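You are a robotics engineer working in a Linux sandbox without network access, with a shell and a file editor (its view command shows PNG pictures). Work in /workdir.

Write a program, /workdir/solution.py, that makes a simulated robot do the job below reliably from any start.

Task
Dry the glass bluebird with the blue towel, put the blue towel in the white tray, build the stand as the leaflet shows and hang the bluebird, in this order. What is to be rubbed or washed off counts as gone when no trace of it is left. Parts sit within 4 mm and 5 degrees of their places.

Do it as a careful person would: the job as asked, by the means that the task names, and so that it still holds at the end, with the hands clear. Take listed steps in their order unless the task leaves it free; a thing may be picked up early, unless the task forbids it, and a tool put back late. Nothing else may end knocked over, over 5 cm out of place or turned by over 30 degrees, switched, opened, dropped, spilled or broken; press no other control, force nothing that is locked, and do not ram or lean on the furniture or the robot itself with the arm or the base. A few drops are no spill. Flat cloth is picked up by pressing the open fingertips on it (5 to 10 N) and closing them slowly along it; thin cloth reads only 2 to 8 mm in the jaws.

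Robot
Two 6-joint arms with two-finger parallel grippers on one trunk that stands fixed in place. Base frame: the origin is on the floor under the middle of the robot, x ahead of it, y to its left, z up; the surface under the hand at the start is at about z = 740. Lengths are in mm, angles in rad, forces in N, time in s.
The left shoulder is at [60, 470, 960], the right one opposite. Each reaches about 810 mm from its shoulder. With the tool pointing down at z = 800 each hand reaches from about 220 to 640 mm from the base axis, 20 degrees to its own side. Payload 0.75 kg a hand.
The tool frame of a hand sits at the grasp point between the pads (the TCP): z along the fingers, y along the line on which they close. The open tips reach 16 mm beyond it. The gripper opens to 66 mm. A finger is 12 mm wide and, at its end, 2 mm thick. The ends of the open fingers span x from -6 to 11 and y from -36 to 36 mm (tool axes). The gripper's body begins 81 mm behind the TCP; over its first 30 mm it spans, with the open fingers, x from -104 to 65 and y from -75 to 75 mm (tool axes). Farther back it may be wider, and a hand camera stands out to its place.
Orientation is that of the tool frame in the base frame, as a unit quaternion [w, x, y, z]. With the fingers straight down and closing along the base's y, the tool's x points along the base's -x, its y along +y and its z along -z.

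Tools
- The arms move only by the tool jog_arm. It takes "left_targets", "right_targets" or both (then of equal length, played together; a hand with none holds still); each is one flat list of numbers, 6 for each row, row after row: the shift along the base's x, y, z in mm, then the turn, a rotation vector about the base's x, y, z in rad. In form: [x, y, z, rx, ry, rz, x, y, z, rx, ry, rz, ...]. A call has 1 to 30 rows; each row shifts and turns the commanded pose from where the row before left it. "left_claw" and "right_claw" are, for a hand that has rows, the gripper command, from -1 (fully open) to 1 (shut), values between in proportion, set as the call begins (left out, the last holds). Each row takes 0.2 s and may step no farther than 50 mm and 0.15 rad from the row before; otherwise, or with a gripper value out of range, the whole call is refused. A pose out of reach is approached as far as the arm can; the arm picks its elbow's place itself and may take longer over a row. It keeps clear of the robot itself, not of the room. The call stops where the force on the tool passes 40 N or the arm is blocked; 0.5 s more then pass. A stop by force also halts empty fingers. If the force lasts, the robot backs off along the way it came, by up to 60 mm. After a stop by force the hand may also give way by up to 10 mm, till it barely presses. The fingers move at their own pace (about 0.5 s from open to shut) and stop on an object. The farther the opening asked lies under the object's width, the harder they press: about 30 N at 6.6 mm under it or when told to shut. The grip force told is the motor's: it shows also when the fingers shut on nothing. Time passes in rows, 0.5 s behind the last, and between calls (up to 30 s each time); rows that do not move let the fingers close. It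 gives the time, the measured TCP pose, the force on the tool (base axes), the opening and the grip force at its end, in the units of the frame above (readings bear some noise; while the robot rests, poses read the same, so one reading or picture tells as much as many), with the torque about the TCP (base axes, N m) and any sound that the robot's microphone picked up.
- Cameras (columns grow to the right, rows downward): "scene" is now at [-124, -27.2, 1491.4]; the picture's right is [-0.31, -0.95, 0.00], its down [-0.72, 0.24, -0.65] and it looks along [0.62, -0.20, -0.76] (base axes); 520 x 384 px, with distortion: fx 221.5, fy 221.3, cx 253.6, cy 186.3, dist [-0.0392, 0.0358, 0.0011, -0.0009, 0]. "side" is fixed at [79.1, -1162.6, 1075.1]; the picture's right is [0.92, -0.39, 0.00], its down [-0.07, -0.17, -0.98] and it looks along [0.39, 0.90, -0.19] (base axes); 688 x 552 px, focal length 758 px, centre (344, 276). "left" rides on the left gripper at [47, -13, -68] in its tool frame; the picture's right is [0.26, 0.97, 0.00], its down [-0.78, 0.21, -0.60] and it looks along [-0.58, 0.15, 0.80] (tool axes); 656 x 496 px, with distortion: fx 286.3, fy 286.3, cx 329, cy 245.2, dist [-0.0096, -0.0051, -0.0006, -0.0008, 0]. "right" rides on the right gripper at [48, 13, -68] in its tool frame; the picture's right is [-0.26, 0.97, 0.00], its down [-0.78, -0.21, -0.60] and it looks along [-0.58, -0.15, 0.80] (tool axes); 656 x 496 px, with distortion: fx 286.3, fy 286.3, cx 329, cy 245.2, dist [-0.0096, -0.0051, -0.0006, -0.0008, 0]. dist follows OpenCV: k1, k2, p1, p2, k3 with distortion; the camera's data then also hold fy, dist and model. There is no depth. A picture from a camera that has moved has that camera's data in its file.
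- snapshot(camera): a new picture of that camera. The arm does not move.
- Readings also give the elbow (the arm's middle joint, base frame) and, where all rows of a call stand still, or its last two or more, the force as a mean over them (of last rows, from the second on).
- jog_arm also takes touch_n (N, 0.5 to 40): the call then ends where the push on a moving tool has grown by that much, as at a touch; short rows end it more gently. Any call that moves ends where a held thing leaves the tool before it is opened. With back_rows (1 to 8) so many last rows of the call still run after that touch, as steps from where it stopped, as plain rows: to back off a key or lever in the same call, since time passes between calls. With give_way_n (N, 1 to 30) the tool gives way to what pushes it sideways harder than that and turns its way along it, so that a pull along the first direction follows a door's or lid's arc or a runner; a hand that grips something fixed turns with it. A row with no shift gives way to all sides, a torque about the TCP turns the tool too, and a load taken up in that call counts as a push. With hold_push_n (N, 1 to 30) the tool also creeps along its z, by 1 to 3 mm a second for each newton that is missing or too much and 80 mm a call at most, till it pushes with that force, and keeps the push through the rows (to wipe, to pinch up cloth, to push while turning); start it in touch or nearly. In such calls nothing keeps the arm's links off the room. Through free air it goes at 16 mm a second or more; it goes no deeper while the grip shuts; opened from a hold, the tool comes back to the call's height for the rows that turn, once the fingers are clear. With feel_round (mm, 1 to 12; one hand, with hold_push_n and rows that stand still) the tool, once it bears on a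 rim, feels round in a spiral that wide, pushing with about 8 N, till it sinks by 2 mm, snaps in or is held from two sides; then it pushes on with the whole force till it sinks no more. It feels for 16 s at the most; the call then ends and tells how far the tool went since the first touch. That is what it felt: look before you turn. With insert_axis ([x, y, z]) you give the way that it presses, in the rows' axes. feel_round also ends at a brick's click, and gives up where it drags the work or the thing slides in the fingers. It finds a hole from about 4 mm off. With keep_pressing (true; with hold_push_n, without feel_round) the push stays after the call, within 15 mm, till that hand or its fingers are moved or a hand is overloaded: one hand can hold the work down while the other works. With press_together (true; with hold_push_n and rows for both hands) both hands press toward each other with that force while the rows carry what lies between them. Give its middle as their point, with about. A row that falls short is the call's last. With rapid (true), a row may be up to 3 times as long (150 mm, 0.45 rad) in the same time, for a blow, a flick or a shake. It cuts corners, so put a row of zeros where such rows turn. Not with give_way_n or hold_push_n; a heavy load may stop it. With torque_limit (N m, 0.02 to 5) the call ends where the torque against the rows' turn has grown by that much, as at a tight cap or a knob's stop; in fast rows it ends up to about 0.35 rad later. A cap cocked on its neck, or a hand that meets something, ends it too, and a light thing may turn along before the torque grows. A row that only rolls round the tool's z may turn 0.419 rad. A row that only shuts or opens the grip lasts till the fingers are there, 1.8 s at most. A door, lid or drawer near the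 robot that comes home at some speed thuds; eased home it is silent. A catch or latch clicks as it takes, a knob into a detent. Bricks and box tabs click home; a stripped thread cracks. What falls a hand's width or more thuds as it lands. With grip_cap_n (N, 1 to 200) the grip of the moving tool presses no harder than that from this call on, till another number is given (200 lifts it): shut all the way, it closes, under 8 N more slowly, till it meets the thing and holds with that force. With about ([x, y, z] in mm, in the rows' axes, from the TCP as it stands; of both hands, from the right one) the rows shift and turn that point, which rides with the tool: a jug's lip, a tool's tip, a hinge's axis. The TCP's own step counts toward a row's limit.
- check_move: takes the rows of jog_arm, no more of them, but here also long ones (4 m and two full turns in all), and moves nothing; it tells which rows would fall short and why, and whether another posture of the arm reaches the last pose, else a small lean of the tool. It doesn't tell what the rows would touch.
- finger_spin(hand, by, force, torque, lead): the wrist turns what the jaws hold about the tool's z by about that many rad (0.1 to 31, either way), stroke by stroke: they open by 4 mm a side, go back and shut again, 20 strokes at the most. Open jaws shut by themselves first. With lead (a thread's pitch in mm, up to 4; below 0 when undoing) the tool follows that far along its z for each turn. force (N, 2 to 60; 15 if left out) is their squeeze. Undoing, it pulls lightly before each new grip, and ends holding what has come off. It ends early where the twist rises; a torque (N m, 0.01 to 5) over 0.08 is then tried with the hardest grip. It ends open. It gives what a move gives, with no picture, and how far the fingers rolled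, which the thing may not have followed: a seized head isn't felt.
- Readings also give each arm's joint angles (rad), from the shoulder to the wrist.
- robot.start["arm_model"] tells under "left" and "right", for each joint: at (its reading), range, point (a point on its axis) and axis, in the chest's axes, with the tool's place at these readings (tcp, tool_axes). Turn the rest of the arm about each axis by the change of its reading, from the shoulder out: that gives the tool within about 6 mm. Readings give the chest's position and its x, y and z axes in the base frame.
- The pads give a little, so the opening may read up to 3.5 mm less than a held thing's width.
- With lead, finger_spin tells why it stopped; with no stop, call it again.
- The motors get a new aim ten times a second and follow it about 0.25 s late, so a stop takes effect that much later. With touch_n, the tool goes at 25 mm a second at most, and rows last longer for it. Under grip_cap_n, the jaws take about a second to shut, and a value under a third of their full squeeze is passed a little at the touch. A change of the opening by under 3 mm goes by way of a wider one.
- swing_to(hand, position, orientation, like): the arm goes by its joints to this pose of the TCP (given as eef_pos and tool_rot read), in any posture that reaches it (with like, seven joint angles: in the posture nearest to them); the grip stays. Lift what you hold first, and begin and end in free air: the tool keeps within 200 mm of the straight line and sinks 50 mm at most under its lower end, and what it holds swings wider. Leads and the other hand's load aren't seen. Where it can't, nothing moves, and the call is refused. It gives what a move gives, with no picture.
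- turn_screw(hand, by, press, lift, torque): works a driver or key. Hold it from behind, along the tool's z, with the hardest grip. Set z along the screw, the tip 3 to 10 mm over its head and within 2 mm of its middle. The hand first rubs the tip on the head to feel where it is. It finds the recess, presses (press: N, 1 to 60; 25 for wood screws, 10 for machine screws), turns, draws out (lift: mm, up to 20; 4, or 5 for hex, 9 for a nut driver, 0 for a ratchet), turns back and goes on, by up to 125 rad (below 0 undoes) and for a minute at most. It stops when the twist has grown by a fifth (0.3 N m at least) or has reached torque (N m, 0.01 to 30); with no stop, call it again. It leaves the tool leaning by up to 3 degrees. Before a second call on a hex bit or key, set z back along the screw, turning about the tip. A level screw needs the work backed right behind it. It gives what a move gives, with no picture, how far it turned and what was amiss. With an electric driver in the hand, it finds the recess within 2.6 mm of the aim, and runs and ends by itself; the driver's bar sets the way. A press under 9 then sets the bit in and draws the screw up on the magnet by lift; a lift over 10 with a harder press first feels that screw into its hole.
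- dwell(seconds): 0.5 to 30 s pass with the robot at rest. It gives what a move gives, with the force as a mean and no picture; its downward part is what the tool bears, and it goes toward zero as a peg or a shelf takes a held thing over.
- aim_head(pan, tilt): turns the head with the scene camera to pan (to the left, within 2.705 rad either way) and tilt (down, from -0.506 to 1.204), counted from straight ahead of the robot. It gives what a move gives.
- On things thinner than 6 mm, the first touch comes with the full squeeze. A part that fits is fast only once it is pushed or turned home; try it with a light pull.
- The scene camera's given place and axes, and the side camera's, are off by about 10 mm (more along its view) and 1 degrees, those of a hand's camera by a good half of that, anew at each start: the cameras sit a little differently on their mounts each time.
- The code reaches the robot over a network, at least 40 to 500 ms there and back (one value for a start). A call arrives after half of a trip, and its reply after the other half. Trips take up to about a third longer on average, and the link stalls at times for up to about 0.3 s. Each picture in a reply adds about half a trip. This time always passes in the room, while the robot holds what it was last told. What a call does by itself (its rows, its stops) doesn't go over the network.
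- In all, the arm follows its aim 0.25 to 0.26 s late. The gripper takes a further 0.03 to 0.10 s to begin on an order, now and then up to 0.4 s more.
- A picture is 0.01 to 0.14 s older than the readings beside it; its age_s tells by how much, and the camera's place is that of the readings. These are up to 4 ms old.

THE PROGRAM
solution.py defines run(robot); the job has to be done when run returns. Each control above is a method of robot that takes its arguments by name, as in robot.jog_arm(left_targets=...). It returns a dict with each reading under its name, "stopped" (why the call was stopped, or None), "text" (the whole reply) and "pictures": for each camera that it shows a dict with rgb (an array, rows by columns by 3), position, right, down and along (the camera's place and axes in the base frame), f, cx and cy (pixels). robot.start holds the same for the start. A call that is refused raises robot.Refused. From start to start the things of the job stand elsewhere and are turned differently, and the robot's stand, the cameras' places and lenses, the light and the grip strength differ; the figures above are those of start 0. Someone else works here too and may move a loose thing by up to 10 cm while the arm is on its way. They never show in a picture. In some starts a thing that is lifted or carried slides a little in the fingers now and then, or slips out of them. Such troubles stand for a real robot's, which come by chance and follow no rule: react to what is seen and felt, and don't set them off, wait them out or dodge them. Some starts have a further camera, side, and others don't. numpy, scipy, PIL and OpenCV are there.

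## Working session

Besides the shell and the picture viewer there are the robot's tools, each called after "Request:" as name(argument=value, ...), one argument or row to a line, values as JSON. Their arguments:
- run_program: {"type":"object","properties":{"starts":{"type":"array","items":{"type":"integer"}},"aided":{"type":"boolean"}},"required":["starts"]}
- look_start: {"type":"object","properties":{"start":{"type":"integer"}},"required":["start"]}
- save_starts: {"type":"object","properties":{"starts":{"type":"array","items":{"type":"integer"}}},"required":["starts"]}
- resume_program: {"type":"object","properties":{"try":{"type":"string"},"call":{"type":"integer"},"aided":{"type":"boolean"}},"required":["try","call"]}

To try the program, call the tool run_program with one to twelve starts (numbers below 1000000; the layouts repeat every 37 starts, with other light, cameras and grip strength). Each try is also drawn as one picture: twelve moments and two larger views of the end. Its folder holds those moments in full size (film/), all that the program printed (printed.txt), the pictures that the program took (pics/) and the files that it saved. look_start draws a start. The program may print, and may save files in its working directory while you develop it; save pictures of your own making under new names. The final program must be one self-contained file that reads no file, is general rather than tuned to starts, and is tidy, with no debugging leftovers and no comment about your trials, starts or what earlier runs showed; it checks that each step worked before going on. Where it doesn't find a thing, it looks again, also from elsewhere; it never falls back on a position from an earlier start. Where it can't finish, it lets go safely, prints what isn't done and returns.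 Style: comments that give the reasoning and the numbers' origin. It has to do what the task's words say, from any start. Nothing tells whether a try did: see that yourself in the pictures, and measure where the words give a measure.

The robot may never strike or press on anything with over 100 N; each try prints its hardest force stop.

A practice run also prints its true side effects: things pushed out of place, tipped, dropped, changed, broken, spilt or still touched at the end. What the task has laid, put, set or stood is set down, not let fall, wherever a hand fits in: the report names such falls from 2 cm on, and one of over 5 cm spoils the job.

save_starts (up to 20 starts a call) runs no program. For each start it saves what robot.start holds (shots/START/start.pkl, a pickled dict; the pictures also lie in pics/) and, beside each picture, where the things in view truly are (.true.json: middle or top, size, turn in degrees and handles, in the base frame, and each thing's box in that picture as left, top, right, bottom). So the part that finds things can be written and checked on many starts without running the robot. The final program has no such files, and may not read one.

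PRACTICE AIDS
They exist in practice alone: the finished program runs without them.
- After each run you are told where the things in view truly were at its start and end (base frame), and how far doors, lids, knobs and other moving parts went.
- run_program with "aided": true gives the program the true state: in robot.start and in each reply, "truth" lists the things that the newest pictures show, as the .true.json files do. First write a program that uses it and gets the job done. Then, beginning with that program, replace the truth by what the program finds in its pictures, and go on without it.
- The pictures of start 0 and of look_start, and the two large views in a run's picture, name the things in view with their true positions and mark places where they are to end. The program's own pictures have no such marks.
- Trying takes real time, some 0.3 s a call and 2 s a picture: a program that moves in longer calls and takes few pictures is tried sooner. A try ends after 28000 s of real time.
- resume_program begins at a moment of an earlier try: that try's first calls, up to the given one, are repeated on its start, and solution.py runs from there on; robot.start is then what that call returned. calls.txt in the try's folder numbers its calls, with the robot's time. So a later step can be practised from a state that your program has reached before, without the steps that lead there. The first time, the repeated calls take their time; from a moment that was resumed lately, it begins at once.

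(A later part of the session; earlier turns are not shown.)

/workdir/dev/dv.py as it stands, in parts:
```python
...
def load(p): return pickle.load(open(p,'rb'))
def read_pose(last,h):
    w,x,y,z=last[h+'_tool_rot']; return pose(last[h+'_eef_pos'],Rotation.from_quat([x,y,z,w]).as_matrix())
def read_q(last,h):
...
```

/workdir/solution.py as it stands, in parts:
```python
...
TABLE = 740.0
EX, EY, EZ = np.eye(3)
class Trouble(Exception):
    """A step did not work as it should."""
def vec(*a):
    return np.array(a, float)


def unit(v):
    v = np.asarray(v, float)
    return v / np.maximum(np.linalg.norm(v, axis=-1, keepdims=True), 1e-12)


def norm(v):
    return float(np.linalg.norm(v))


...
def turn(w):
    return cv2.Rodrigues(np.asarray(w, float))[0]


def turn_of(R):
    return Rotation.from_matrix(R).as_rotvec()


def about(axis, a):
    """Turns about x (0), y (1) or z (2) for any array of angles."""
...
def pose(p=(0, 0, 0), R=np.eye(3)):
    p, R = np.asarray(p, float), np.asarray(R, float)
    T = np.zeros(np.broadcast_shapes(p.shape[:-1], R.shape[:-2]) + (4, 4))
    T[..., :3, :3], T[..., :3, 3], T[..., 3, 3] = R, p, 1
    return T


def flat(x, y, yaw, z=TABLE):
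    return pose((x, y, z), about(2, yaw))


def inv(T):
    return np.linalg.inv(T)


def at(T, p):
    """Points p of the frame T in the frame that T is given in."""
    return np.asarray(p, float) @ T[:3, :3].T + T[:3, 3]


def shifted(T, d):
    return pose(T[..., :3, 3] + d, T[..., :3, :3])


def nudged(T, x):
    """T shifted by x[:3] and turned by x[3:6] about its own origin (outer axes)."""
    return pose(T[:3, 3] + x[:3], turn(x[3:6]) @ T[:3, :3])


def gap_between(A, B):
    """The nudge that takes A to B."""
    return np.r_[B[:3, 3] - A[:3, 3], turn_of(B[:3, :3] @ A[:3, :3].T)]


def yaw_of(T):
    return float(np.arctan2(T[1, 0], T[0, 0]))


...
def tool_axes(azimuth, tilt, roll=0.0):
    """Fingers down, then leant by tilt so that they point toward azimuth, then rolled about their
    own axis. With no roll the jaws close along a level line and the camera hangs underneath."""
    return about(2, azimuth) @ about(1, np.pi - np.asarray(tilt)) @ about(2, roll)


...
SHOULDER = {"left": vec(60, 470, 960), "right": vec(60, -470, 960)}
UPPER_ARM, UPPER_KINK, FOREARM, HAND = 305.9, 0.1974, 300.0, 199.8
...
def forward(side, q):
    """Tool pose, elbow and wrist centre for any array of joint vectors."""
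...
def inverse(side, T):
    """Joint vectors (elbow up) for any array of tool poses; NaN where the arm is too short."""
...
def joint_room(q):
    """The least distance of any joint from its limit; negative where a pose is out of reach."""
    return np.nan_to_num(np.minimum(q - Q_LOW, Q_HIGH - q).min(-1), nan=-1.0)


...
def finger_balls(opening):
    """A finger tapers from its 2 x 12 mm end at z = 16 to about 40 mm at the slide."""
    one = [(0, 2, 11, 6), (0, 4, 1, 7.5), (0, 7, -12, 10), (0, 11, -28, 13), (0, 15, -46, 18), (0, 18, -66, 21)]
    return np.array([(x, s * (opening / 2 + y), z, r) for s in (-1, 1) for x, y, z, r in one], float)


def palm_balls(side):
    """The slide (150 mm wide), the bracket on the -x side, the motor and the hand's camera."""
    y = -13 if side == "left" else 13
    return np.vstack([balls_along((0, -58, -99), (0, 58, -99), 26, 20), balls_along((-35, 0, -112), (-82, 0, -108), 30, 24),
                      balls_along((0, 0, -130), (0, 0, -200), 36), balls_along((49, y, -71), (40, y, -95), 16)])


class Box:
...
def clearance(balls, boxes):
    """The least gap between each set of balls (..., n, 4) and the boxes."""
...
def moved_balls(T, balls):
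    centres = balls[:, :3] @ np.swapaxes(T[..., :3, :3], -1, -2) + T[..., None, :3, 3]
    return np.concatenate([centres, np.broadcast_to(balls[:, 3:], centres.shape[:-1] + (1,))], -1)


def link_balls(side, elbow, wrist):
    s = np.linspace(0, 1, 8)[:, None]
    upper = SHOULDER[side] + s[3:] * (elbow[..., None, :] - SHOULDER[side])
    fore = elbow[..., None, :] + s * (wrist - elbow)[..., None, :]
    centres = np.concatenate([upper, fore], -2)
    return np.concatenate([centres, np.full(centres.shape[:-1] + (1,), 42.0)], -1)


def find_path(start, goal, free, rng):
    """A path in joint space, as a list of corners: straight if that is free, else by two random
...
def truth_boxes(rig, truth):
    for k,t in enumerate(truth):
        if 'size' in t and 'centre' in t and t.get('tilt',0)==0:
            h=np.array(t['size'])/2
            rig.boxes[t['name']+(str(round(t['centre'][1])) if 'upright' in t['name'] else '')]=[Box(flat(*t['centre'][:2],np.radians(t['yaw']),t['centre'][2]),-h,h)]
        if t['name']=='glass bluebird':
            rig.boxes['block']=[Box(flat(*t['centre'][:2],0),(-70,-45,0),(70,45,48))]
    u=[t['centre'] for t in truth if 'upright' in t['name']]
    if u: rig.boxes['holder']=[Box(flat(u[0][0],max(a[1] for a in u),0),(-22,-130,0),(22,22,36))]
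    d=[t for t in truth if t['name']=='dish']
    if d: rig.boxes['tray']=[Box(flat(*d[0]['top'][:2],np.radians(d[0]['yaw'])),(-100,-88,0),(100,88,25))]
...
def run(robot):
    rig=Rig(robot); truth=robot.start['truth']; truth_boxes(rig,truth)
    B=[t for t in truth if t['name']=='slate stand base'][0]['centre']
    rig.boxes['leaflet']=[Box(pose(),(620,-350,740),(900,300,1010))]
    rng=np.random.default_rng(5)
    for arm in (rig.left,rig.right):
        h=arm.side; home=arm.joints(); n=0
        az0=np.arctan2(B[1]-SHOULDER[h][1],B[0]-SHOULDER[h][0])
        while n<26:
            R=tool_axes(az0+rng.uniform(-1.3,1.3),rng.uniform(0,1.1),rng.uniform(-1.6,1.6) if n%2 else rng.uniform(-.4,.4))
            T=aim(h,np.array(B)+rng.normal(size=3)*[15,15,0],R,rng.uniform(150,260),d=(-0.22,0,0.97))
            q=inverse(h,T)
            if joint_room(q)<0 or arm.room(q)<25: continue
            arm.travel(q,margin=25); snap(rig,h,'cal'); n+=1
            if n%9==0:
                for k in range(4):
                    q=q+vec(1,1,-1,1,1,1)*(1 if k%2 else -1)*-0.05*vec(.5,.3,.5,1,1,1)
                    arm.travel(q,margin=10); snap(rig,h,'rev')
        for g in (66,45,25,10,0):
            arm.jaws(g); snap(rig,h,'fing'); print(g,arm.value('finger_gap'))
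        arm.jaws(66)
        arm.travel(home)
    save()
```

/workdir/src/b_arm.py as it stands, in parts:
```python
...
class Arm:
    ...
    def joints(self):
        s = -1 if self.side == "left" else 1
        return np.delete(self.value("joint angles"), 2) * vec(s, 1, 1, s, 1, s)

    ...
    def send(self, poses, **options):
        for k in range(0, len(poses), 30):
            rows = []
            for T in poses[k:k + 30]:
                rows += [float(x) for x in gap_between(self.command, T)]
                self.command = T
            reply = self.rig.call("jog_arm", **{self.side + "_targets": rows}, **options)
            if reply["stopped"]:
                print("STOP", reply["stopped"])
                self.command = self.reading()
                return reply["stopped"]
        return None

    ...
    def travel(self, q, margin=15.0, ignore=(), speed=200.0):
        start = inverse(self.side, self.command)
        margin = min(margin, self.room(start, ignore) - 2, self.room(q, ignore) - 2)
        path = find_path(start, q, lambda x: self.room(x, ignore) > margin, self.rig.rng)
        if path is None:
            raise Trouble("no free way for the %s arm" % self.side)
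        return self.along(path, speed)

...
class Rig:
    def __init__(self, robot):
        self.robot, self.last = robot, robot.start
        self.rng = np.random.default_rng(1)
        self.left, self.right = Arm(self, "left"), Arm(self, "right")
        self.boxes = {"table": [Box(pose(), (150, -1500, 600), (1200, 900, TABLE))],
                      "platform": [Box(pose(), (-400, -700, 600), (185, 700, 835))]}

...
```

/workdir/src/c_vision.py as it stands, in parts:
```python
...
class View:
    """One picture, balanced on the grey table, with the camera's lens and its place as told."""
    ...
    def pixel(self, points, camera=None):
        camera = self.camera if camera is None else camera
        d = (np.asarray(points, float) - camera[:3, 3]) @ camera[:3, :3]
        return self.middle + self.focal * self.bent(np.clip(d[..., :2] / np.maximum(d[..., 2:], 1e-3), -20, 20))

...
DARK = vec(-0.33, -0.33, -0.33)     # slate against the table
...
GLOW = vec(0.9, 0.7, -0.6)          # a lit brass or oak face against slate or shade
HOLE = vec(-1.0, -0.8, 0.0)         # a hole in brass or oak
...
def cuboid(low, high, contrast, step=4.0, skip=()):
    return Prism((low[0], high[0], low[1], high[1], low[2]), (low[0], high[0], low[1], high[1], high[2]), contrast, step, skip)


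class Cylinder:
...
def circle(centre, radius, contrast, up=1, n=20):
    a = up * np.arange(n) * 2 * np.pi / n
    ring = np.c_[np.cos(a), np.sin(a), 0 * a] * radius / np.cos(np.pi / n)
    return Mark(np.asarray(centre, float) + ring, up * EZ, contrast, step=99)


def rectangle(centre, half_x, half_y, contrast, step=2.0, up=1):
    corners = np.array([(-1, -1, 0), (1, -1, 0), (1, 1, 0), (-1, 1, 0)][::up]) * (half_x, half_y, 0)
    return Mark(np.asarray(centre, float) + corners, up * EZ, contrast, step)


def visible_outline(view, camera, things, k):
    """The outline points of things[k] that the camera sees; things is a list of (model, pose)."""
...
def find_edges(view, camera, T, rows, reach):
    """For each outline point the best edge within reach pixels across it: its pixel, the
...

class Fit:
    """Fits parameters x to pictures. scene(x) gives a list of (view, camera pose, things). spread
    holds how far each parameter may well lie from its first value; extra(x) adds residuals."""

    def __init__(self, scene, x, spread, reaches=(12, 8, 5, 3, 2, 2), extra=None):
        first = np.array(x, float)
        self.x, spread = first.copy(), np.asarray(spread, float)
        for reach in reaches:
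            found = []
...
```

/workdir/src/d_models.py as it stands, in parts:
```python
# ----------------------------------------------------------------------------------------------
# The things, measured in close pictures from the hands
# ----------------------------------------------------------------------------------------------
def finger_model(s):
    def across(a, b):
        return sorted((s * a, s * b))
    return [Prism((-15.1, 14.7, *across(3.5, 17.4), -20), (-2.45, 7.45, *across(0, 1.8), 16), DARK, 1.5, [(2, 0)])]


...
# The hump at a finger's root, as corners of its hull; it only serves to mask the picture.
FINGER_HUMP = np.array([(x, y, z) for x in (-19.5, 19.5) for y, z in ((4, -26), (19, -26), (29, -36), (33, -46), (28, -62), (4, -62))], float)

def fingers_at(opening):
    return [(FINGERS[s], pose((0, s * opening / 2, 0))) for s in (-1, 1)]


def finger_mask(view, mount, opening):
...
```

```bash
cd /workdir
python3 - <<'E'
s=open('src/c_vision.py').read()
s=s[:s.index('class Fit:')]
open('src/c_vision.py','w').write(s)
s=open('src/d_models.py').read()
s=s.replace("(-15.1, 14.7, *across(3.5, 17.4), -20), (-2.45, 7.45, *across(0, 1.8), 16)","(-13.8, 16.0, *across(3.5, 17.4), -20), (-1.15, 8.75, *across(0, 1.8), 16)").replace("(-19.5, 19.5)","(-18.5, 20.5)")
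s+='''
# The base: origin under its middle, x along it, the name plate toward -y.
SLAB_TOP, SOCKET_TOP, SOCKET_X, SOCKET_RADIUS = 20.5, 34.0, 75.5, 9.7
BASE = [cuboid((-100, -45, 0), (100, 45, SLAB_TOP), DARK, 5.0, [(2, 0)]), rectangle((0, -31, SLAB_TOP + 0.3), 35.4, 9.25, GLOW, 3.0)]
for _x in (-SOCKET_X, SOCKET_X):
    BASE += [Cylinder((_x, 0, SLAB_TOP), (_x, 0, SOCKET_TOP), SOCKET_RADIUS, None),
             circle((_x, 0, SOCKET_TOP), SOCKET_RADIUS, GLOW), circle((_x, 0, SOCKET_TOP), 4.86, HOLE, n=12)]

'''
open('src/d_models.py','w').write(s)
E
git init -q 2>/dev/null; rm src/b_arm.py
cat > src/e_belief.py <<'E'

# ----------------------------------------------------------------------------------------------
# What is known. One Kalman filter holds the errors of both arms and of the cameras' mounts along
# with the poses of the things, so every picture of a known thing also calibrates the arm.
# ----------------------------------------------------------------------------------------------
# An arm's error: six joint offsets, the shift (3) and lean (2) of its foot, the hand's sag and the
# shoulder's. The spreads cover the 2 to 6 degrees and few millimetres that the readings may be off.
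ARM_ERROR = vec(0, -0.004, 0, 0, 0, 0, 0, 0, -2, 0, 0, -0.005, 0)
ARM_SPREAD = vec(0.025, 0.012, 0.012, 0.05, 0.025, 0.04, 3, 3, 3, 0.006, 0.006, 0.002, 0.004)
# What that leaves unexplained at one posture; it fades as the arm moves on.
SLACK_SPREAD = vec(0.5, 0.5, 0.5, 0.003, 0.003, 0.003)
MOUNT_SPREAD = vec(6, 6, 6, 0.008, 0.008, 0.008)
HEAD_SPREAD = vec(12, 12, 12, 0.02, 0.02, 0.02)
# The part of one fit's error that more edge points would not average away.
FIT_FLOOR = vec(0.12, 0.12, 0.12, 0.0015, 0.0015, 0.0015)


def lying(shift, yaw):
    """The spread of a thing that rests flat on the table."""
    return vec(shift, shift, 0.1, 0.001, 0.001, yaw)


def loose(shift, angle):
    return vec(shift, shift, shift, angle, angle, angle)


def bent_arm(side, q, error):
    """The true tool pose for read joints q; q or error may be an array."""
    e = np.asarray(error, float)
    q = q + e[..., :6]
    q[..., 1] += e[..., 12] * np.sin(q[..., 1] + UPPER_KINK)
    T = forward(side, q)[0]
    lean = about(0, e[..., 9]) @ about(1, e[..., 10])
    p = (lean @ (T[..., :3, 3] - SHOULDER[side])[..., None])[..., 0] + SHOULDER[side] + e[..., 6:9]
    sag = e[..., 11:12] * np.cross(T[..., :3, 2] - 0.16 * T[..., :3, 0], -EZ)
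    return pose(p, about(0, sag[..., 0]) @ about(1, sag[..., 1]) @ lean @ T[..., :3, :3])


def carried_to(J, lever):
    """The Jacobian of a pose's nudge, for a point that lies lever away on the same body."""
    return np.vstack([J[:3] + np.cross(J[3:].T, lever).T, J[3:]])


class Belief:
    def __init__(self):
        self.value, self.slot, self.parent, self.model = {}, {}, {}, {}
        self.joints = {}
        self.P = np.zeros((0, 0))

    def put(self, name, value, spread, parent=None, model=None):
        """Sets a vector or a pose (in the parent's frame) anew. spread may be a covariance."""
        cov = np.diag(np.square(spread)) if np.ndim(spread) == 1 else spread
        if name not in self.slot:
            self.slot[name] = slice(len(self.P), len(self.P) + len(cov))
            self.P = np.pad(self.P, (0, len(cov)))
        s = self.slot[name]
        self.P[s, :], self.P[:, s] = 0, 0
        self.P[s, s] = cov
        self.value[name], self.parent[name] = np.array(value, float), parent
        if model is not None:
            self.model[name] = model

    def loosen(self, name, spread):
        s = self.slot[name]
        self.P[s, s] += np.diag(np.square(spread)) if np.ndim(spread) == 1 else spread

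    def doubt(self, name):
        return np.sqrt(np.diag(self.P)[self.slot[name]])

    def move_arm(self, side, q):
        way = norm((q - self.joints.get(side, q)) * vec(1, 1, 1, 0.5, 0.5, 0.3))
        self.joints[side] = q
        if way > 1e-4:
            keep, s = np.exp(-0.05 - way / 0.4), self.slot[side + " slack"]
            self.value[side + " slack"] *= keep
            self.P[s, :] *= keep
            self.P[:, s] *= keep
            self.P[s, s] += np.diag(SLACK_SPREAD ** 2) * (1 - keep ** 2)

    def tool_at(self, side, q, value=None):
        value = value or self.value
        T, slack = bent_arm(side, q, value[side]), value[side + " slack"]
        return pose(T[..., :3, 3] + slack[:3], turn(slack[3:]) @ T[..., :3, :3])

    def __getitem__(self, name):
        return self.frame(name, self.value)

    def frame(self, name, value):
        if name in SHOULDER:
            return self.tool_at(name, self.joints[name], value)
        return value[name] if self.parent[name] is None else self.frame(self.parent[name], value) @ value[name]

    def jacobian(self, name):
        """How a frame is nudged (base axes, about its origin) by a change of the state."""
        J = np.zeros((6, len(self.P)))
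        if name in SHOULDER:
            steps = np.vstack([0 * ARM_SPREAD, np.diag(0.01 * ARM_SPREAD)])
            T = bent_arm(name, self.joints[name], self.value[name] + steps)
            d = np.c_[T[1:, :3, 3] - T[0, :3, 3], turn_of(T[1:, :3, :3] @ T[0, :3, :3].T)]
            J[:, self.slot[name]] = d.T / (0.01 * ARM_SPREAD)
            J[:, self.slot[name + " slack"]] = np.eye(6)
        elif self.parent[name] is None:
            J[:, self.slot[name]] = np.eye(6)
        else:
            outer = self[self.parent[name]]
            J = carried_to(self.jacobian(self.parent[name]), self[name][:3, 3] - outer[:3, 3])
            J[:, self.slot[name]] += np.kron(np.eye(2), outer[:3, :3])
        return J

    def relative(self, name, other):
        """How name is nudged as seen from other."""
        return self.jacobian(name) - carried_to(self.jacobian(other), self[name][:3, 3] - self[other][:3, 3])

    def changed(self, step):
        return {name: nudged(v, step[self.slot[name]]) if v.ndim == 2 else v + step[self.slot[name]]
                for name, v in self.value.items()}

    def measure(self, H, miss, spread):
        """Takes in that H @ (change of the state) should be miss."""
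        H = np.atleast_2d(H)
        gain = self.P @ H.T @ np.linalg.inv(H @ self.P @ H.T + np.diag(np.square(np.atleast_1d(spread))))
        self.value = self.changed(gain @ np.atleast_1d(miss))
        self.P -= gain @ H @ self.P
        self.P = (self.P + self.P.T) / 2

    def fit(self, views, names, blockers=(), tries=1, rng=None):
        """Fits the named things' outlines to the views, from the present guess and from tries - 1
        draws of its spread. Returns the best Fit; nothing changes until it is accepted."""
        pairs = [(view, k) for view in views for k in range(len(names))]
        H = np.vstack([self.relative(names[k], view.name) for view, k in pairs])
        best = None
        for attempt in range(tries):
            start = np.zeros(len(self.P))
            if attempt:
                w, v = np.linalg.eigh(self.P)
                start = 1.2 * v @ (np.sqrt(np.maximum(w, 0)) * rng.normal(size=len(w)))
            fit = Fit(self, pairs, list(names) + list(blockers), H, start)
            if best is None or fit.score > best.score:
                best = fit
            if best.share > 0.9 and best.surprise < 12:
                break
        return best

    def accept(self, fit):
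        self.value = self.changed(fit.step)
        self.P -= fit.gain @ fit.H @ self.P
        self.P = (self.P + self.P.T) / 2


class Fit:
    """An iterated Kalman update on edge points, sought within an ever smaller reach."""

    def __init__(self, belief, pairs, names, H, step):
        self.H, self.step, self.gain = H, step, np.zeros(H.T.shape)
        self.count = self.matched = 0
        self.share, self.surprise, self.score, self.parts = 0.0, 0.0, -1e9, {}
        PH = belief.P @ H.T
        S, size = H @ PH, len(H)
        reach = None
        while True:
            value = belief.changed(self.step)
            things = [(belief.model[n], belief.frame(n, value)) for n in names]
            seen = []
            for i, (view, k) in enumerate(pairs):
                camera, T = belief.frame(view.name, value), things[k][1]
                rows = visible_outline(view, camera, things, k)
                if len(rows) > 3:
                    seen.append((slice(6 * i, 6 * i + 6), view, camera, T, rows, names[k]))
            if not seen:
                return
            if reach is None:           # begin as wide as the outline may be off
                wide = [np.sqrt(np.mean(np.sum((G @ S[s, s]) * G, 1))) for s, view, camera, T, rows, _ in seen
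                        for G in [self.slopes(view, camera, T, rows, n) for n in np.eye(2)]]
                reach = float(np.clip(3 * max(wide), 4, 24))
            terms = []
            for s, view, camera, T, rows, name in seen:
                edge, normal, strength = find_edges(view, camera, T, rows, reach)
                miss = ((edge - view.pixel(at(T, rows[:, :3]), camera)) * normal).sum(1)
                terms.append((s, self.slopes(view, camera, T, rows, normal), miss, np.clip(strength / 0.04 - 0.25, 0, 1), name))
            now = after = H @ self.step
            for scale in (1.0, 0.5, 0.3, 0.25):
                N, pull = np.zeros((size, size)), np.zeros(size)
                for s, G, miss, trust, _ in terms:
                    w = trust / (1 + ((miss - G @ (after - now)[s]) / (scale * reach)) ** 2) ** 2 / (0.3 + 0.25 * reach) ** 2
                    soften = np.linalg.inv(np.eye(6) + (G.T * w) @ G * FIT_FLOOR ** 2)
                    N[s, s], pull[s] = soften @ (G.T * w) @ G, soften @ (G.T * w) @ (miss + G @ now[s])
                damp = np.linalg.inv(np.eye(size) + N @ S)
                after = S @ damp @ pull
            self.step, self.gain = PH @ damp @ pull, PH @ damp @ N
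            if reach == 2:
                break
            reach = max(2, reach * 0.72)
        self.surprise = float(after @ damp @ pull)       # chi-square of the change
        for s, G, miss, trust, name in terms:
            good = int(((trust > 0.3) & (np.abs(miss - G @ (after - now)[s]) < 1.0)).sum())
            self.parts[name] = np.add(self.parts.get(name, 0), (good, len(miss)))
        self.matched, self.count = np.sum(list(self.parts.values()), 0)
        self.share = self.matched / self.count
        self.score = self.matched - 0.5 * (self.count - self.matched) - 0.3 * self.surprise

    @staticmethod
    def slopes(view, camera, T, rows, normal):
        """Pixels along the normals for each nudge of the thing."""
        points = at(T, rows[:, :3])
        here = view.pixel(points, camera)
        g = np.stack([((view.pixel(points + 0.05 * e, camera) - here) * normal).sum(1) for e in np.eye(3)], 1) / 0.05
        return np.hstack([g, np.cross(points - T[:3, 3], g)])

E
cat > src/f_arm.py <<'E'

# ----------------------------------------------------------------------------------------------
# The arms. All poses given to an Arm are true ones; it turns them into commands.
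# ----------------------------------------------------------------------------------------------
# Friction holds a joint until its command leads by about this much, seen in slow steps to and fro;
# LAG_CENTRE is where gravity puts the middle of that band.
LAG_WIDTH = vec(0.003, 0.014, 0.010, 0.003, 0.006, 0.003)
LAG_CENTRE = vec(0, -0.006, -0.008, 0, 0.002, 0)


class Arm:
    def __init__(self, rig, side):
        self.rig, self.side, self.belief = rig, side, rig.belief
        self.load = np.zeros((0, 4))            # balls of what the hand carries, in the tool frame
        self.command = self.reading()
        self.told_mount = inv(self.command) @ View(rig.last["pictures"][side]).told
        self.centre, self.push = LAG_CENTRE.copy(), np.zeros(6)
        self.belief.put(side, ARM_ERROR, ARM_SPREAD)
        self.belief.put(side + " slack", np.zeros(6), SLACK_SPREAD)
        self.belief.put(side + " camera", self.told_mount, MOUNT_SPREAD, side)
        self.belief.move_arm(side, inverse(side, self.command))

    def value(self, name):
        return self.rig.last[self.side + "_" + name]

    def reading(self):
        w, x, y, z = self.value("tool_rot")
        return pose(self.value("eef_pos"), Rotation.from_quat([x, y, z, w]).as_matrix())

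    @property
    def tool(self):
        return self.belief[self.side]

    @property
    def opening(self):
        return max(float(self.value("finger_gap")), 0.0)

    def read_joints(self, T):
        """The joint readings at which the tool truly stands at T (any array of poses)."""
        want = inverse(self.side, T)
        q = want - self.belief.value[self.side][:6]
        for _ in range(3):
            q = q + np.nan_to_num(want - inverse(self.side, self.belief.tool_at(self.side, q)))
        return q

    def balls(self, q, opening=None, load=None):
        T, elbow, wrist = forward(self.side, q)
        own = np.vstack([finger_balls(self.opening if opening is None else opening), palm_balls(self.side),
                         self.load if load is None else load])
        return np.concatenate([moved_balls(T, own), link_balls(self.side, elbow, wrist)], -2)

    def room(self, q, ignore=(), opening=None, load=None):
        """The least gap to anything, the other arm included, for any array of true postures."""
        mine = self.balls(np.nan_to_num(q), opening, load)
        least = clearance(mine, self.rig.obstacles(ignore))
        if "other arm" not in ignore:
            other = self.rig.other(self)
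            theirs = other.balls(inverse(other.side, other.tool))
            flat_ = mine.reshape(-1, 4)
            square = (flat_[:, :3] ** 2).sum(1)[:, None] + (theirs[:, :3] ** 2).sum(1) - 2 * flat_[:, :3] @ theirs[:, :3].T
            gaps = (np.sqrt(np.maximum(square, 0)) - theirs[:, 3]).min(1) - flat_[:, 3]
            least = np.minimum(least, gaps.reshape(mine.shape[:-1]).min(-1) - 12)
        return np.where(joint_room(q) < -0.1, -1e3, least)

    def send(self, commands, **options):
        """Plays commanded poses; returns why the robot stopped, or None."""
        for k in range(0, len(commands), 30):
            rows = []
            for T in commands[k:k + 30]:
                rows += [float(x) for x in gap_between(self.command, T)]
                self.command = T
            stopped = self.rig.call("jog_arm", **{self.side + "_targets": rows}, **options)["stopped"]
            if stopped:
                self.command, self.push = self.reading(), np.zeros(6)
                return stopped
        return None

    def follow(self, poses, rest=1, **options):
        """Moves through true poses, one to a row. Each joint's command leads by what friction will
        hold back, and a first row takes that up where a joint turns round."""
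        before = self.belief.joints[self.side]
        q = np.vstack([before, self.read_joints(np.array(poses))])
        if not np.isfinite(q).all():
            raise Trouble("a pose is out of the %s arm's reach" % self.side)
        commands, anchor = [], before.copy()
        for k in range(1, len(q)):
            ahead = q[min(k + 1, len(q) - 1)] - anchor
            moves = np.abs(ahead) > 0.0012              # the encoders count in steps of 0.00175
            push = np.where(moves, np.sign(ahead), self.push)
            anchor = np.where(moves, q[k], anchor)
            if k == 1 and np.any(push != self.push):
                commands.append(q[0] + self.centre + push * LAG_WIDTH)
            self.push = push
            commands.append(q[k] + self.centre + push * LAG_WIDTH)
        commands += commands[-1:] * rest
        rows, last = [], self.command
        for T in forward(self.side, np.array(commands))[0]:
            d = gap_between(last, T)
            n = int(max(norm(d[:3]) / 49, norm(d[3:]) / 0.148)) + 1
            rows += [nudged(last, d * (k + 1) / n) for k in range(n)]
            last = T
        stopped = self.send(rows, **options)
        if not stopped and not self.rig.touching:
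            now = self.belief.joints[self.side]
            slid = (now - before) * self.push > 0.002
            self.centre += np.where(slid | ((q[-1] - now) * self.push > 0), np.clip(q[-1] - now, -0.02, 0.02), 0)
        return stopped

    def line(self, T, speed=60.0, pivot=None, **options):
        """Straight to T; with pivot (tool frame) it is that point that goes straight."""
        P = pose(np.zeros(3) if pivot is None else pivot)
        start = self.tool @ P
        d = gap_between(start, T @ P)
        n = int(max(norm(d[:3]), 150 * norm(d[3:])) / (0.2 * speed)) + 1
        return self.follow([nudged(start, d * (k + 1) / n) @ inv(P) for k in range(n)], **options)

    def miss(self, T, point=(0, 0, 0)):
        """How far a point of the tool frame is from where it would be at T."""
        return norm(at(self.tool, point) - at(T, point))

    def settle(self, T, tolerance=0.7, point=(0, 0, 0), speed=60.0):
        for _ in range(5):
            if self.miss(T, point) < tolerance and norm(gap_between(self.tool, T)[3:]) < 0.012 * tolerance:
                break
            stopped = self.line(T, speed)
            if stopped:
                raise Trouble("the %s arm was stopped: %s" % (self.side, stopped))

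    def travel(self, T, margin=20.0, ignore=(), speed=180.0):
        start, goal = inverse(self.side, self.tool), inverse(self.side, T)
        if joint_room(goal) < -0.1:
            raise Trouble("a pose is out of the %s arm's reach" % self.side)
        ends = np.array([start, goal])
        tight, places = self.room(ends, ignore) - 1.5, forward(self.side, ends)[0][:, :3, 3]

        def free(q):        # the margin may be less near an end that has less room itself
            far = np.linalg.norm(forward(self.side, q)[0][:, None, :3, 3] - places, axis=-1)
            return self.room(q, ignore) > np.minimum(margin, (tight + 0.15 * far).min(1))

        path = find_path(start, goal, free, self.rig.rng)
        if path is None:
            raise Trouble("no free way for the %s arm" % self.side)
        dense = forward(self.side, np.vstack([np.linspace(a, b, int(norm(b - a) / 0.01) + 2)[1:] for a, b in zip(path, path[1:])]))[0]
        steps = np.maximum(np.linalg.norm(np.diff(dense[:, :3, 3], axis=0), axis=1),
                           300 * np.linalg.norm(np.diff(dense[:, :3, :3], axis=0), axis=(1, 2)) / np.sqrt(2))
        way = np.r_[0, np.cumsum(steps)]
        n = int(way[-1] / (0.2 * speed)) + 3
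        share = np.arange(1, n + 1) / n
        share -= np.sin(2 * np.pi * share) / (2 * np.pi) * min(1.0, 3.0 / n + 0.15)    # ease in and out
        stopped = self.follow(dense[np.minimum(np.searchsorted(way, share * way[-1] - 1e-6), len(dense) - 1)])
        if stopped:
            raise Trouble("the %s arm was stopped: %s" % (self.side, stopped))

    def jaws(self, opening, rows=1, **options):
        return self.send([self.command] * rows, **{self.side + "_claw": float(np.clip(1 - opening / 33.0, -1, 1))}, **options)

    def look(self):
        view = View(self.rig.robot.snapshot(camera=self.side)["pictures"][self.side])
        self.belief.move_arm(self.side, inverse(self.side, view.told @ inv(self.told_mount)))
        view.name, view.camera = self.side + " camera", self.belief[self.side + " camera"]
        view.hidden = finger_mask(view, self.belief.value[view.name], self.opening)
        return view


class Rig:
    def __init__(self, robot):
        self.robot, self.last = robot, robot.start
        self.rng, self.belief, self.touching = np.random.default_rng(1), Belief(), False
        self.left, self.right = Arm(self, "left"), Arm(self, "right")
        self.boxes = {"table": [Box(pose(), (150, -1500, 600), (1200, 900, TABLE))],
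                      "platform": [Box(pose(), (-400, -700, 600), (185, 700, 835))]}

    def other(self, arm):
        return self.right if arm is self.left else self.left

    def obstacles(self, ignore=()):
        return [b for name, boxes in self.boxes.items() if name not in ignore for b in boxes]

    def call(self, name, **arguments):
        self.last = getattr(self.robot, name)(**arguments)
        for arm in (self.left, self.right):
            q = inverse(arm.side, arm.reading())
            if np.isfinite(q).all():
                self.belief.move_arm(arm.side, q)
        return self.last

E
cat > dev/aid.py <<'E'

import pickle, copy
np.set_printoptions(precision=2,suppress=True,linewidth=170)
LOG=[]
def truth_boxes(rig, truth):
    for k,t in enumerate(truth):
        if 'size' in t and 'centre' in t and t.get('tilt',0)==0:
            h=np.array(t['size'])/2
            rig.boxes[t['name']+(str(round(t['centre'][1])) if 'upright' in t['name'] else '')]=[Box(flat(*t['centre'][:2],np.radians(t['yaw']),t['centre'][2]),-h,h)]
        if t['name']=='glass bluebird':
            rig.boxes['block']=[Box(flat(*t['centre'][:2],0),(-70,-45,0),(70,45,45))]
    u=[t['centre'] for t in truth if 'upright' in t['name']]
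    if u: rig.boxes['holder']=[Box(flat(u[0][0],max(a[1] for a in u),0),(-22,-130,0),(22,22,36))]
    d=[t for t in truth if t['name']=='dish']
    if d: rig.boxes['tray']=[Box(flat(*d[0]['top'][:2],np.radians(d[0]['yaw'])),(-100,-88,0),(100,88,25))]
def thing(truth,n): return [t for t in truth if t['name']==n][0]
_look=Arm.look
def look(self,name=None):
    v=_look(self)
    LOG.append(dict(name=name,side=self.side,rgb=np.clip(v.rgb*110,0,255).astype(np.uint8),view={k:x for k,x in v.__dict__.items() if k not in('rgb','hidden')},opening=self.opening,
       value=copy.deepcopy(self.belief.value),parent=dict(self.belief.parent),joints=dict(self.belief.joints),slot=dict(self.belief.slot),P=self.belief.P.astype(np.float32),clock=self.rig.last['clock']))
    return v
Arm.look=look
def save(): pickle.dump(LOG,open('log.pkl','wb'))
def aim(arm,p,R,dist,d=(-0.25,0,0.97)):
    c=arm.belief.value[arm.side+' camera'][:3,3]
    d=np.array(d,float); d[1]-=c[1]/dist; d=unit(d)
    return pose(np.array(p,float)-R@(c+d*dist),R)
def az(arm,p): return np.arctan2(p[1]-SHOULDER[arm.side][1],p[0]-SHOULDER[arm.side][0])
def rep(s,f): print(s,'share %.2f n %d surprise %.1f'%(f.share,f.count,f.surprise))
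def calibrate(rig,arms,n=5):
    b=rig.belief
    for arm in arms:
        h=arm.side
        for g in (45,66):
            arm.jaws(g); v=arm.look('fing'); v.hidden[:]=False
            for s,(m,T) in zip('ab',fingers_at(arm.opening)): b.put(h+s,T,loose(.05,.0005),h,m)
            f=b.fit([v],[h+'a',h+'b'],tries=6,rng=rig.rng); rep('fing',f); b.accept(f)
        print(b.value[h+' camera'][:3,3],b.doubt(h+' camera'))
        home=arm.tool; k=0; B=b['base'][:3,3]+[0,0,20]
        while k<n:
            R=tool_axes(az(arm,B)+(-1)**k*rig.rng.uniform(.2,1.1),rig.rng.uniform(0.2,1.1),rig.rng.uniform(-1.2,1.2))
            T=aim(arm,B,R,rig.rng.uniform(190,280),d=(-0.22,0,0.97)); q=inverse(h,T)
            if joint_room(q)<0 or arm.room(q)<35: continue
            arm.travel(T,margin=35); e=gap_between(T,arm.tool)
            f=b.fit([arm.look('cal')],['base'],tries=6,rng=rig.rng); rep('cal %s %s'%(e[:3],arm.centre*1000),f)
            if f.share>.7: b.accept(f)
            k+=1
        print(h,b.value[h]*np.r_[[1000]*6,1,1,1,[1000]*4],b['base'][:3,3],np.degrees(yaw_of(b['base'])))
        arm.travel(home)
def setup(robot,leaflet=None):
    rig=Rig(robot); truth=robot.start['truth']; truth_boxes(rig,truth)
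    t=thing(truth,'slate stand base')
    rig.belief.put('base',flat(*t['centre'][:2],np.radians(t['yaw'])),lying(1,.01),None,BASE)
    if 'bluebird stand leaflet' not in rig.boxes: rig.boxes['leaflet']=[Box(pose(),(leaflet or t['centre'][0]+110,-350,740),(1000,300,1010))]
    return rig,truth
E
cat > dev/e1.py <<'E'
def run(robot):
  try:
    rig,truth=setup(robot); b=rig.belief; arm=rig.left
    for a in (rig.left,rig.right):
        T=a.reading(); x,y,z,w=Rotation.from_matrix(T[:3,:3]).as_quat()
        o=rig.call('swing_to',hand=a.side,position=[float(v) for v in T[:3,3]],orientation=[float(v) for v in (w,x,y,z)]); print(o['text'][:200],gap_between(T,a.reading()))
    calibrate(rig,[rig.left],6)
    # fine steps
    T0=pose((400,60,850),tool_axes(az(arm,(400,60)),.4)); arm.travel(T0)
    for d in [(0,0,0),(0,0,-10),(0,0,10),(3,0,0),(-3,0,0),(0,3,0),(0,-3,0),(0,0,1),(0,0,-1),(20,0,0),(0,0,-30),(0,0,0)]:
        T=shifted(T0,d); out=[]
        for k in range(3):
            arm.line(T); e=gap_between(T,arm.tool); out.append('%s %.1f'%(np.round(e[:3],1),1000*norm(e[3:])))
        print(d,*out,np.round(arm.centre*1000),arm.value('wrist_force'))
    # grasp the near socket and drag
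    B=b['base']; s=max((at(B,(x,0,SOCKET_TOP)) for x in (-SOCKET_X,SOCKET_X)),key=lambda p:p[1])
    R=tool_axes(az(arm,s),.35)
    G=pose(s+[0,0,-7]-R@vec(3.8,0,8),R)
    arm.jaws(40); arm.travel(shifted(G,(0,0,50))); f=b.fit([arm.look()],['base']); rep('near',f); b.accept(f)
    B=b['base']; s=max((at(B,(x,0,SOCKET_TOP)) for x in (-SOCKET_X,SOCKET_X)),key=lambda p:p[1]); G=pose(s+[0,0,-7]-R@vec(3.8,0,8),R)
    arm.line(G); arm.settle(G); arm.look(); arm.jaws(0); print('gap',arm.opening,arm.value('grasp_force'),arm.value('wrist_force')); arm.look()
    rig.touching=True
    G=arm.tool
    print(arm.line(shifted(G,(-30,70,1)),40),gap_between(G,arm.tool),arm.value('wrist_force'),arm.opening); arm.look()
    G=arm.tool; P=pose(at(G,(3.8,0,8)))
    print(arm.line(P@flat(0,0,.7,0)@inv(P)@G,40,pivot=(3.8,0,8)),gap_between(G,arm.tool),arm.value('wrist_force'),arm.value('wrist_torque'),arm.opening); arm.look()
    arm.jaws(40); arm.line(shifted(arm.tool,(0,0,60))); arm.look()
  finally: save()
E
cat > dev/mk.sh <<'E'
#!/bin/sh
cd /workdir; cat src/*.py dev/aid.py dev/${1:-e1}.py > solution.py; python3 -m py_compile solution.py
E
cat > dev/last.sh <<'E'
#!/bin/sh
cd /workdir; n=$(ls runs | tail -1 | cut -c1-3); for d in runs/${n}_*; do echo "== $d"; cat $d/printed.txt; done
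E
chmod +x dev/*.sh; dev/mk.sh
```

```text
(no output)
```

Request:
run_program(
  starts=[3],
  aided=true,
)

```text
start 3: the program ran to its end; ended at 108 s after 75 calls; force stops 0; side effects: none; picture: runs/008_start3/film.png
truly, at the start (base frame, mm): blue towel middle [333.0, 50.0, 748.0], its own corners [[266.0, 131.0, 746.0], [266.0, -32.0, 750.0], [405.0, -21.0, 748.0], [405.0, 121.0, 755.0]], 83% lying open; glass bluebird middle [441.0, 220.0, 787.0], turned -90.0 degrees; dish top [357.0, -256.0, 744.0], turned -97.0 degrees; slate stand base middle [547.0, 4.0, 757.0], turned 92.0 degrees; brass upright middle [545.0, -180.0, 847.0], turned -90.0 degrees; brass upright middle [545.0, -230.0, 847.0], turned -90.0 degrees; oak cross bar middle [438.0, 10.0, 748.0], turned 100.0 degrees; brass hook middle [492.0, -168.0, 746.0], turned -94.0 degrees; mailer left inner wall middle [390.0, -683.0, 741.0], turned to 0.0 degrees (shut 90.0, open 0.0); mailer left wall top middle [390.0, -723.0, 741.0], turned to 0.0 degrees (shut 90.0, open 0.0); mailer left outer wall middle [390.0, -764.0, 741.0], turned to -0.0 degrees (shut 90.0, open 0.0); mailer left front ear middle [294.0, -779.0, 741.0], turned to -0.0 degrees (shut 90.0, open 0.0); heart case middle [325.0, -555.0, 748.0], turned -90.0 degrees; wax pot middle [420.0, -555.0, 748.0], turned -90.0 degrees; mailer left back ear middle [485.0, -779.0, 741.0], turned to 0.0 degrees (shut 90.0, open 0.0); mailer front wall middle [293.0, -900.0, 741.0], turned to -0.0 degrees (shut 90.0, open 0.0)
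truly, at the end (base frame, mm): blue towel middle [333.0, 50.0, 748.0], its own corners [[266.0, 131.0, 746.0], [266.0, -32.0, 750.0], [405.0, -21.0, 748.0], [405.0, 121.0, 755.0]], 83% lying open; glass bluebird middle [441.0, 220.0, 787.0], turned -90.0 degrees; dish top [357.0, -256.0, 744.0], turned -97.0 degrees; slate stand base middle [509.0, 64.0, 757.0], turned 92.0 degrees; brass upright middle [545.0, -180.0, 847.0], turned -90.0 degrees; brass upright middle [545.0, -230.0, 847.0], turned -90.0 degrees; oak cross bar middle [438.0, 10.0, 748.0], turned 100.0 degrees; brass hook middle [492.0, -168.0, 746.0], turned -94.0 degrees; mailer left inner wall middle [390.0, -683.0, 741.0], turned to 0.0 degrees (shut 90.0, open 0.0); mailer left wall top middle [390.0, -723.0, 741.0], turned to 0.0 degrees (shut 90.0, open 0.0); bluebird stand leaflet middle [754.0, -13.0, 873.0], turned -83.0 degrees; mailer left outer wall middle [390.0, -764.0, 741.0], turned to -0.0 degrees (shut 90.0, open 0.0); mailer left front ear middle [294.0, -779.0, 741.0], turned to -0.0 degrees (shut 90.0, open 0.0); heart case middle [325.0, -555.0, 748.0], turned -90.0 degrees; wax pot middle [420.0, -555.0, 748.0], turned -90.0 degrees; mailer left back ear middle [485.0, -779.0, 741.0], turned to 0.0 degrees (shut 90.0, open 0.0)
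truly, parts that move: mailer left inner wall turns from 90 (shut) to 0 (open) degrees: 0 at the start, 0 to 0 on the way, 0 at the end; mailer left wall top turns from 90 (shut) to 0 (open) degrees: 0 at the start, 0 to 0 on the way, 0 at the end; mailer left outer wall turns from 90 (shut) to 0 (open) degrees: -0 at the start, -0 to -0 on the way, -0 at the end; mailer left front ear turns from 90 (shut) to 0 (open) degrees: -0 at the start, -0 to -0 on the way, -0 at the end; mailer left back ear turns from 90 (shut) to 0 (open) degrees: 0 at the start, 0 to 0 on the way, 0 at the end; mailer front wall turns from 90 (shut) to 0 (open) degrees: -0 at the start, -0 to -0 on the way, -0 at the end
surprise 0.1
[ 46.08 -10.26 -74.04] [0.19 0.35 0.29 0.   0.   0.  ]
cal [ -2.11   1.92 -11.67] [  0.3  -23.11 -10.86   4.52  -0.76  -8.4 ] share 0.47 n 190 surprise 2.8
cal [2.33 2.58 0.94] [ -4.48 -20.69 -12.01  -0.18   2.23  -7.7 ] share 0.98 n 185 surprise 12.9
cal [-3.34 -3.44  0.22] [  1.08 -18.86 -13.52   2.16   9.98   2.28] share 0.95 n 148 surprise 1.2
cal [ 0.54  2.81 -0.64] [ -2.71 -19.83 -12.02   0.53   1.59  -3.76] share 0.93 n 183 surprise 1.3
cal [-2.3  -1.83  2.51] [  0.25 -23.93   4.8    6.79 -13.98  -5.8 ] share 0.99 n 201 surprise 0.3
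cal [-1.77  6.5  -3.82] [ -4.15 -18.13 -13.36   8.67  -4.05 -13.17] share 0.90 n 178 surprise 5.4
left [ 39.14  -7.87   0.83 -91.04  56.41   4.12   4.04  -0.55  -0.8   -6.15  -0.36  -5.03   0.31] [546.55   4.06 740.  ] 92.7091384545013
(0, 0, 0) [ 0.9 -1.8  2.6] 3.5 [-1.2  2.1 -2.6] 4.8 [ 0.4 -1.7  2.4] 3.8 [  1. -18.  -3.  -0.  -9.  -0.] [0.7, 0.5, -6.1]
(0, 0, -10) [-0.   1.6 -2.5] 1.4 [-0.1 -1.7  0.9] 3.3 [-0.4  1.6 -2.5] 2.5 [ -1. -20. -10.   3.   0.  -2.] [7.4, -10.3, -4.9]
(0, 0, 10) [ 0.2 -0.7  2.2] 4.3 [-0.9  0.6 -1.7] 3.1 [ 0.7 -1.1  1. ] 3.9 [  1. -20.  -7.  -6.  -2.   6.] [-6.1, 8.0, 1.0]
(3, 0, 0) [-0.4  0.8 -0.9] 5.3 [ 0.3 -1.9  0.5] 8.2 [-2.3  4.7 -3.7] 22.7 [ -2. -20. -14.   3. -10.  -6.] [-1.7, 1.9, 2.4]
(-3, 0, 0) [ 0.8 -3.1  2.1] 13.4 [-0.4  1.9 -0.3] 4.7 [ 1.2 -2.   2.1] 5.3 [ -1. -18.  -8.   2.  -2.  -3.] [-6.6, 8.6, 1.5]
(0, 3, 0) [-0.2  1.3 -1.2] 4.5 [ 1.7 -3.   3. ] 10.4 [-2.   2.9 -3.9] 6.3 [ -2. -19. -15.   3.   5.  -3.] [8.1, -10.7, -4.2]
(0, -3, 0) [-0.2 -1.   2.8] 3.7 [ 0.7  0.9 -2.3] 3.3 [ 0.7 -1.5  2. ] 4.5 [ -3. -21.  -1.  12.  -8. -18.] [2.6, -1.5, -7.5]
(0, 0, 1) [-0.7  1.6 -2. ] 7.9 [1.5 0.1 1.8] 6.7 [-2.1  0.6 -1.3] 9.5 [ -4. -19. -14.  14.  -0. -15.] [-0.8, 0.2, 2.7]
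(0, 0, -1) [ 3.6 -1.4  3.1] 13.8 [-1.8  2.5 -3.8] 6.6 [-0.1 -0.6  1.5] 5.2 [ -4. -20.  -8.   4.  -8.  -5.] [-6.5, 6.8, 1.0]
(20, 0, 0) [ 0.4 -1.   0.9] 6.9 [-3.   0.9 -3.4] 8.9 [ 2.9 -1.7  3. ] 5.6 [ -1. -19.  -2.   0.  -8.  -3.] [-1.1, 0.6, 1.0]
(0, 0, -30) [-1.5  1.2 -2.5] 4.9 [ 0.5 -0.2  1.3] 8.5 [-0.3 -1.7  0.8] 3.1 [  1. -19.  -4.   4.  -5.  -2.] [-3.1, 6.4, 2.9]
(0, 0, 0) [0.5 0.7 0.2] 6.0 [-0.6 -0.7 -0.7] 12.0 [ 0.3  2.6 -1.3] 4.0 [ -1. -18. -13.  -3.   1.   3.] [7.8, -11.1, -4.5]
near share 0.86 n 79 surprise 0.3
gap 18.7 32.3 [6.8, -6.0, 19.9]
None [-37.24  58.79   1.11  -0.01  -0.    -0.01] [12.9, -15.4, 4.5] 18.6
None [-0.3   0.32 -0.15  0.01 -0.    0.7 ] [-7.0, 4.7, 18.4] [-0.31, 0.09, -0.22] 18.6
```

```bash
cd /workdir; dev/last.sh
```

```text
== runs/008_start3
clock: 0.8
left_eef_pos: [315.4, 158.9, 1082.5]
left_tool_rot: [-0.007, 0.002, 1.0, 0.007]
left_wrist_force: [0.9, -0.2, 2.1]
left_wrist_torque: [-0.06, 0.05, 0.02]
left_finger_gap: 66.1
left_grasp_fo [ 0.1 -0.4 -1.8  0.   0.  -0. ]
clock: 1.7
left_eef_pos: [315.4, 158.9, 1082.2]
left_tool_rot: [-0.007, 0.002, 1.0, 0.007]
left_wrist_force: [-0.5, 0.1, 4.0]
left_wrist_torque: [-0.06, 0.02, -0.03]
left_finger_gap: 66.1
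left_grasp_f [ 0.3  0.2 -1.5  0.   0.  -0. ]
fing share 0.98 n 118 surprise 2.4
fing share 1.00 n 118 surprise 0.1
[ 46.08 -10.26 -74.04] [0.19 0.35 0.29 0.   0.   0.  ]
cal [ -2.11   1.92 -11.67] [  0.3  -23.11 -10.86   4.52  -0.76  -8.4 ] share 0.47 n 190 surprise 2.8
cal [2.33 2.58 0.94] [ -4.48 -20.69 -12.01  -0.18   2.23  -7.7 ] share 0.98 n 185 surprise 12.9
cal [-3.34 -3.44  0.22] [  1.08 -18.86 -13.52   2.16   9.98   2.28] share 0.95 n 148 surprise 1.2
cal [ 0.54  2.81 -0.64] [ -2.71 -19.83 -12.02   0.53   1.59  -3.76] share 0.93 n 183 surprise 1.3
cal [-2.3  -1.83  2.51] [  0.25 -23.93   4.8    6.79 -13.98  -5.8 ] share 0.99 n 201 surprise 0.3
cal [-1.77  6.5  -3.82] [ -4.15 -18.13 -13.36   8.67  -4.05 -13.17] share 0.90 n 178 surprise 5.4
left [ 39.14  -7.87   0.83 -91.04  56.41   4.12   4.04  -0.55  -0.8   -6.15  -0.36  -5.03   0.31] [546.55   4.06 740.  ] 92.7091384545013
(0, 0, 0) [ 0.9 -1.8  2.6] 3.5 [-1.2  2.1 -2.6] 4.8 [ 0.4 -1.7  2.4] 3.8 [  1. -18.  -3.  -0.  -9.  -0.] [0.7, 0.5, -6.1]
(0, 0, -10) [-0.   1.6 -2.5] 1.4 [-0.1 -1.7  0.9] 3.3 [-0.4  1.6 -2.5] 2.5 [ -1. -20. -10.   3.   0.  -2.] [7.4, -10.3, -4.9]
(0, 0, 10) [ 0.2 -0.7  2.2] 4.3 [-0.9  0.6 -1.7] 3.1 [ 0.7 -1.1  1. ] 3.9 [  1. -20.  -7.  -6.  -2.   6.] [-6.1, 8.0, 1.0]
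(3, 0, 0) [-0.4  0.8 -0.9] 5.3 [ 0.3 -1.9  0.5] 8.2 [-2.3  4.7 -3.7] 22.7 [ -2. -20. -14.   3. -10.  -6.] [-1.7, 1.9, 2.4]
(-3, 0, 0) [ 0.8 -3.1  2.1] 13.4 [-0.4  1.9 -0.3] 4.7 [ 1.2 -2.   2.1] 5.3 [ -1. -18.  -8.   2.  -2.  -3.] [-6.6, 8.6, 1.5]
(0, 3, 0) [-0.2  1.3 -1.2] 4.5 [ 1.7 -3.   3. ] 10.4 [-2.   2.9 -3.9] 6.3 [ -2. -19. -15.   3.   5.  -3.] [8.1, -10.7, -4.2]
(0, -3, 0) [-0.2 -1.   2.8] 3.7 [ 0.7  0.9 -2.3] 3.3 [ 0.7 -1.5  2. ] 4.5 [ -3. -21.  -1.  12.  -8. -18.] [2.6, -1.5, -7.5]
(0, 0, 1) [-0.7  1.6 -2. ] 7.9 [1.5 0.1 1.8] 6.7 [-2.1  0.6 -1.3] 9.5 [ -4. -19. -14.  14.  -0. -15.] [-0.8, 0.2, 2.7]
(0, 0, -1) [ 3.6 -1.4  3.1] 13.8 [-1.8  2.5 -3.8] 6.6 [-0.1 -0.6  1.5] 5.2 [ -4. -20.  -8.   4.  -8.  -5.] [-6.5, 6.8, 1.0]
(20, 0, 0) [ 0.4 -1.   0.9] 6.9 [-3.   0.9 -3.4] 8.9 [ 2.9 -1.7  3. ] 5.6 [ -1. -19.  -2.   0.  -8.  -3.] [-1.1, 0.6, 1.0]
(0, 0, -30) [-1.5  1.2 -2.5] 4.9 [ 0.5 -0.2  1.3] 8.5 [-0.3 -1.7  0.8] 3.1 [  1. -19.  -4.   4.  -5.  -2.] [-3.1, 6.4, 2.9]
(0, 0, 0) [0.5 0.7 0.2] 6.0 [-0.6 -0.7 -0.7] 12.0 [ 0.3  2.6 -1.3] 4.0 [ -1. -18. -13.  -3.   1.   3.] [7.8, -11.1, -4.5]
near share 0.86 n 79 surprise 0.3
gap 18.7 32.3 [6.8, -6.0, 19.9]
None [-37.24  58.79   1.11  -0.01  -0.    -0.01] [12.9, -15.4, 4.5] 18.6
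None [-0.3   0.32 -0.15  0.01 -0.    0.7 ] [-7.0, 4.7, 18.4] [-0.31, 0.09, -0.22] 18.6
```

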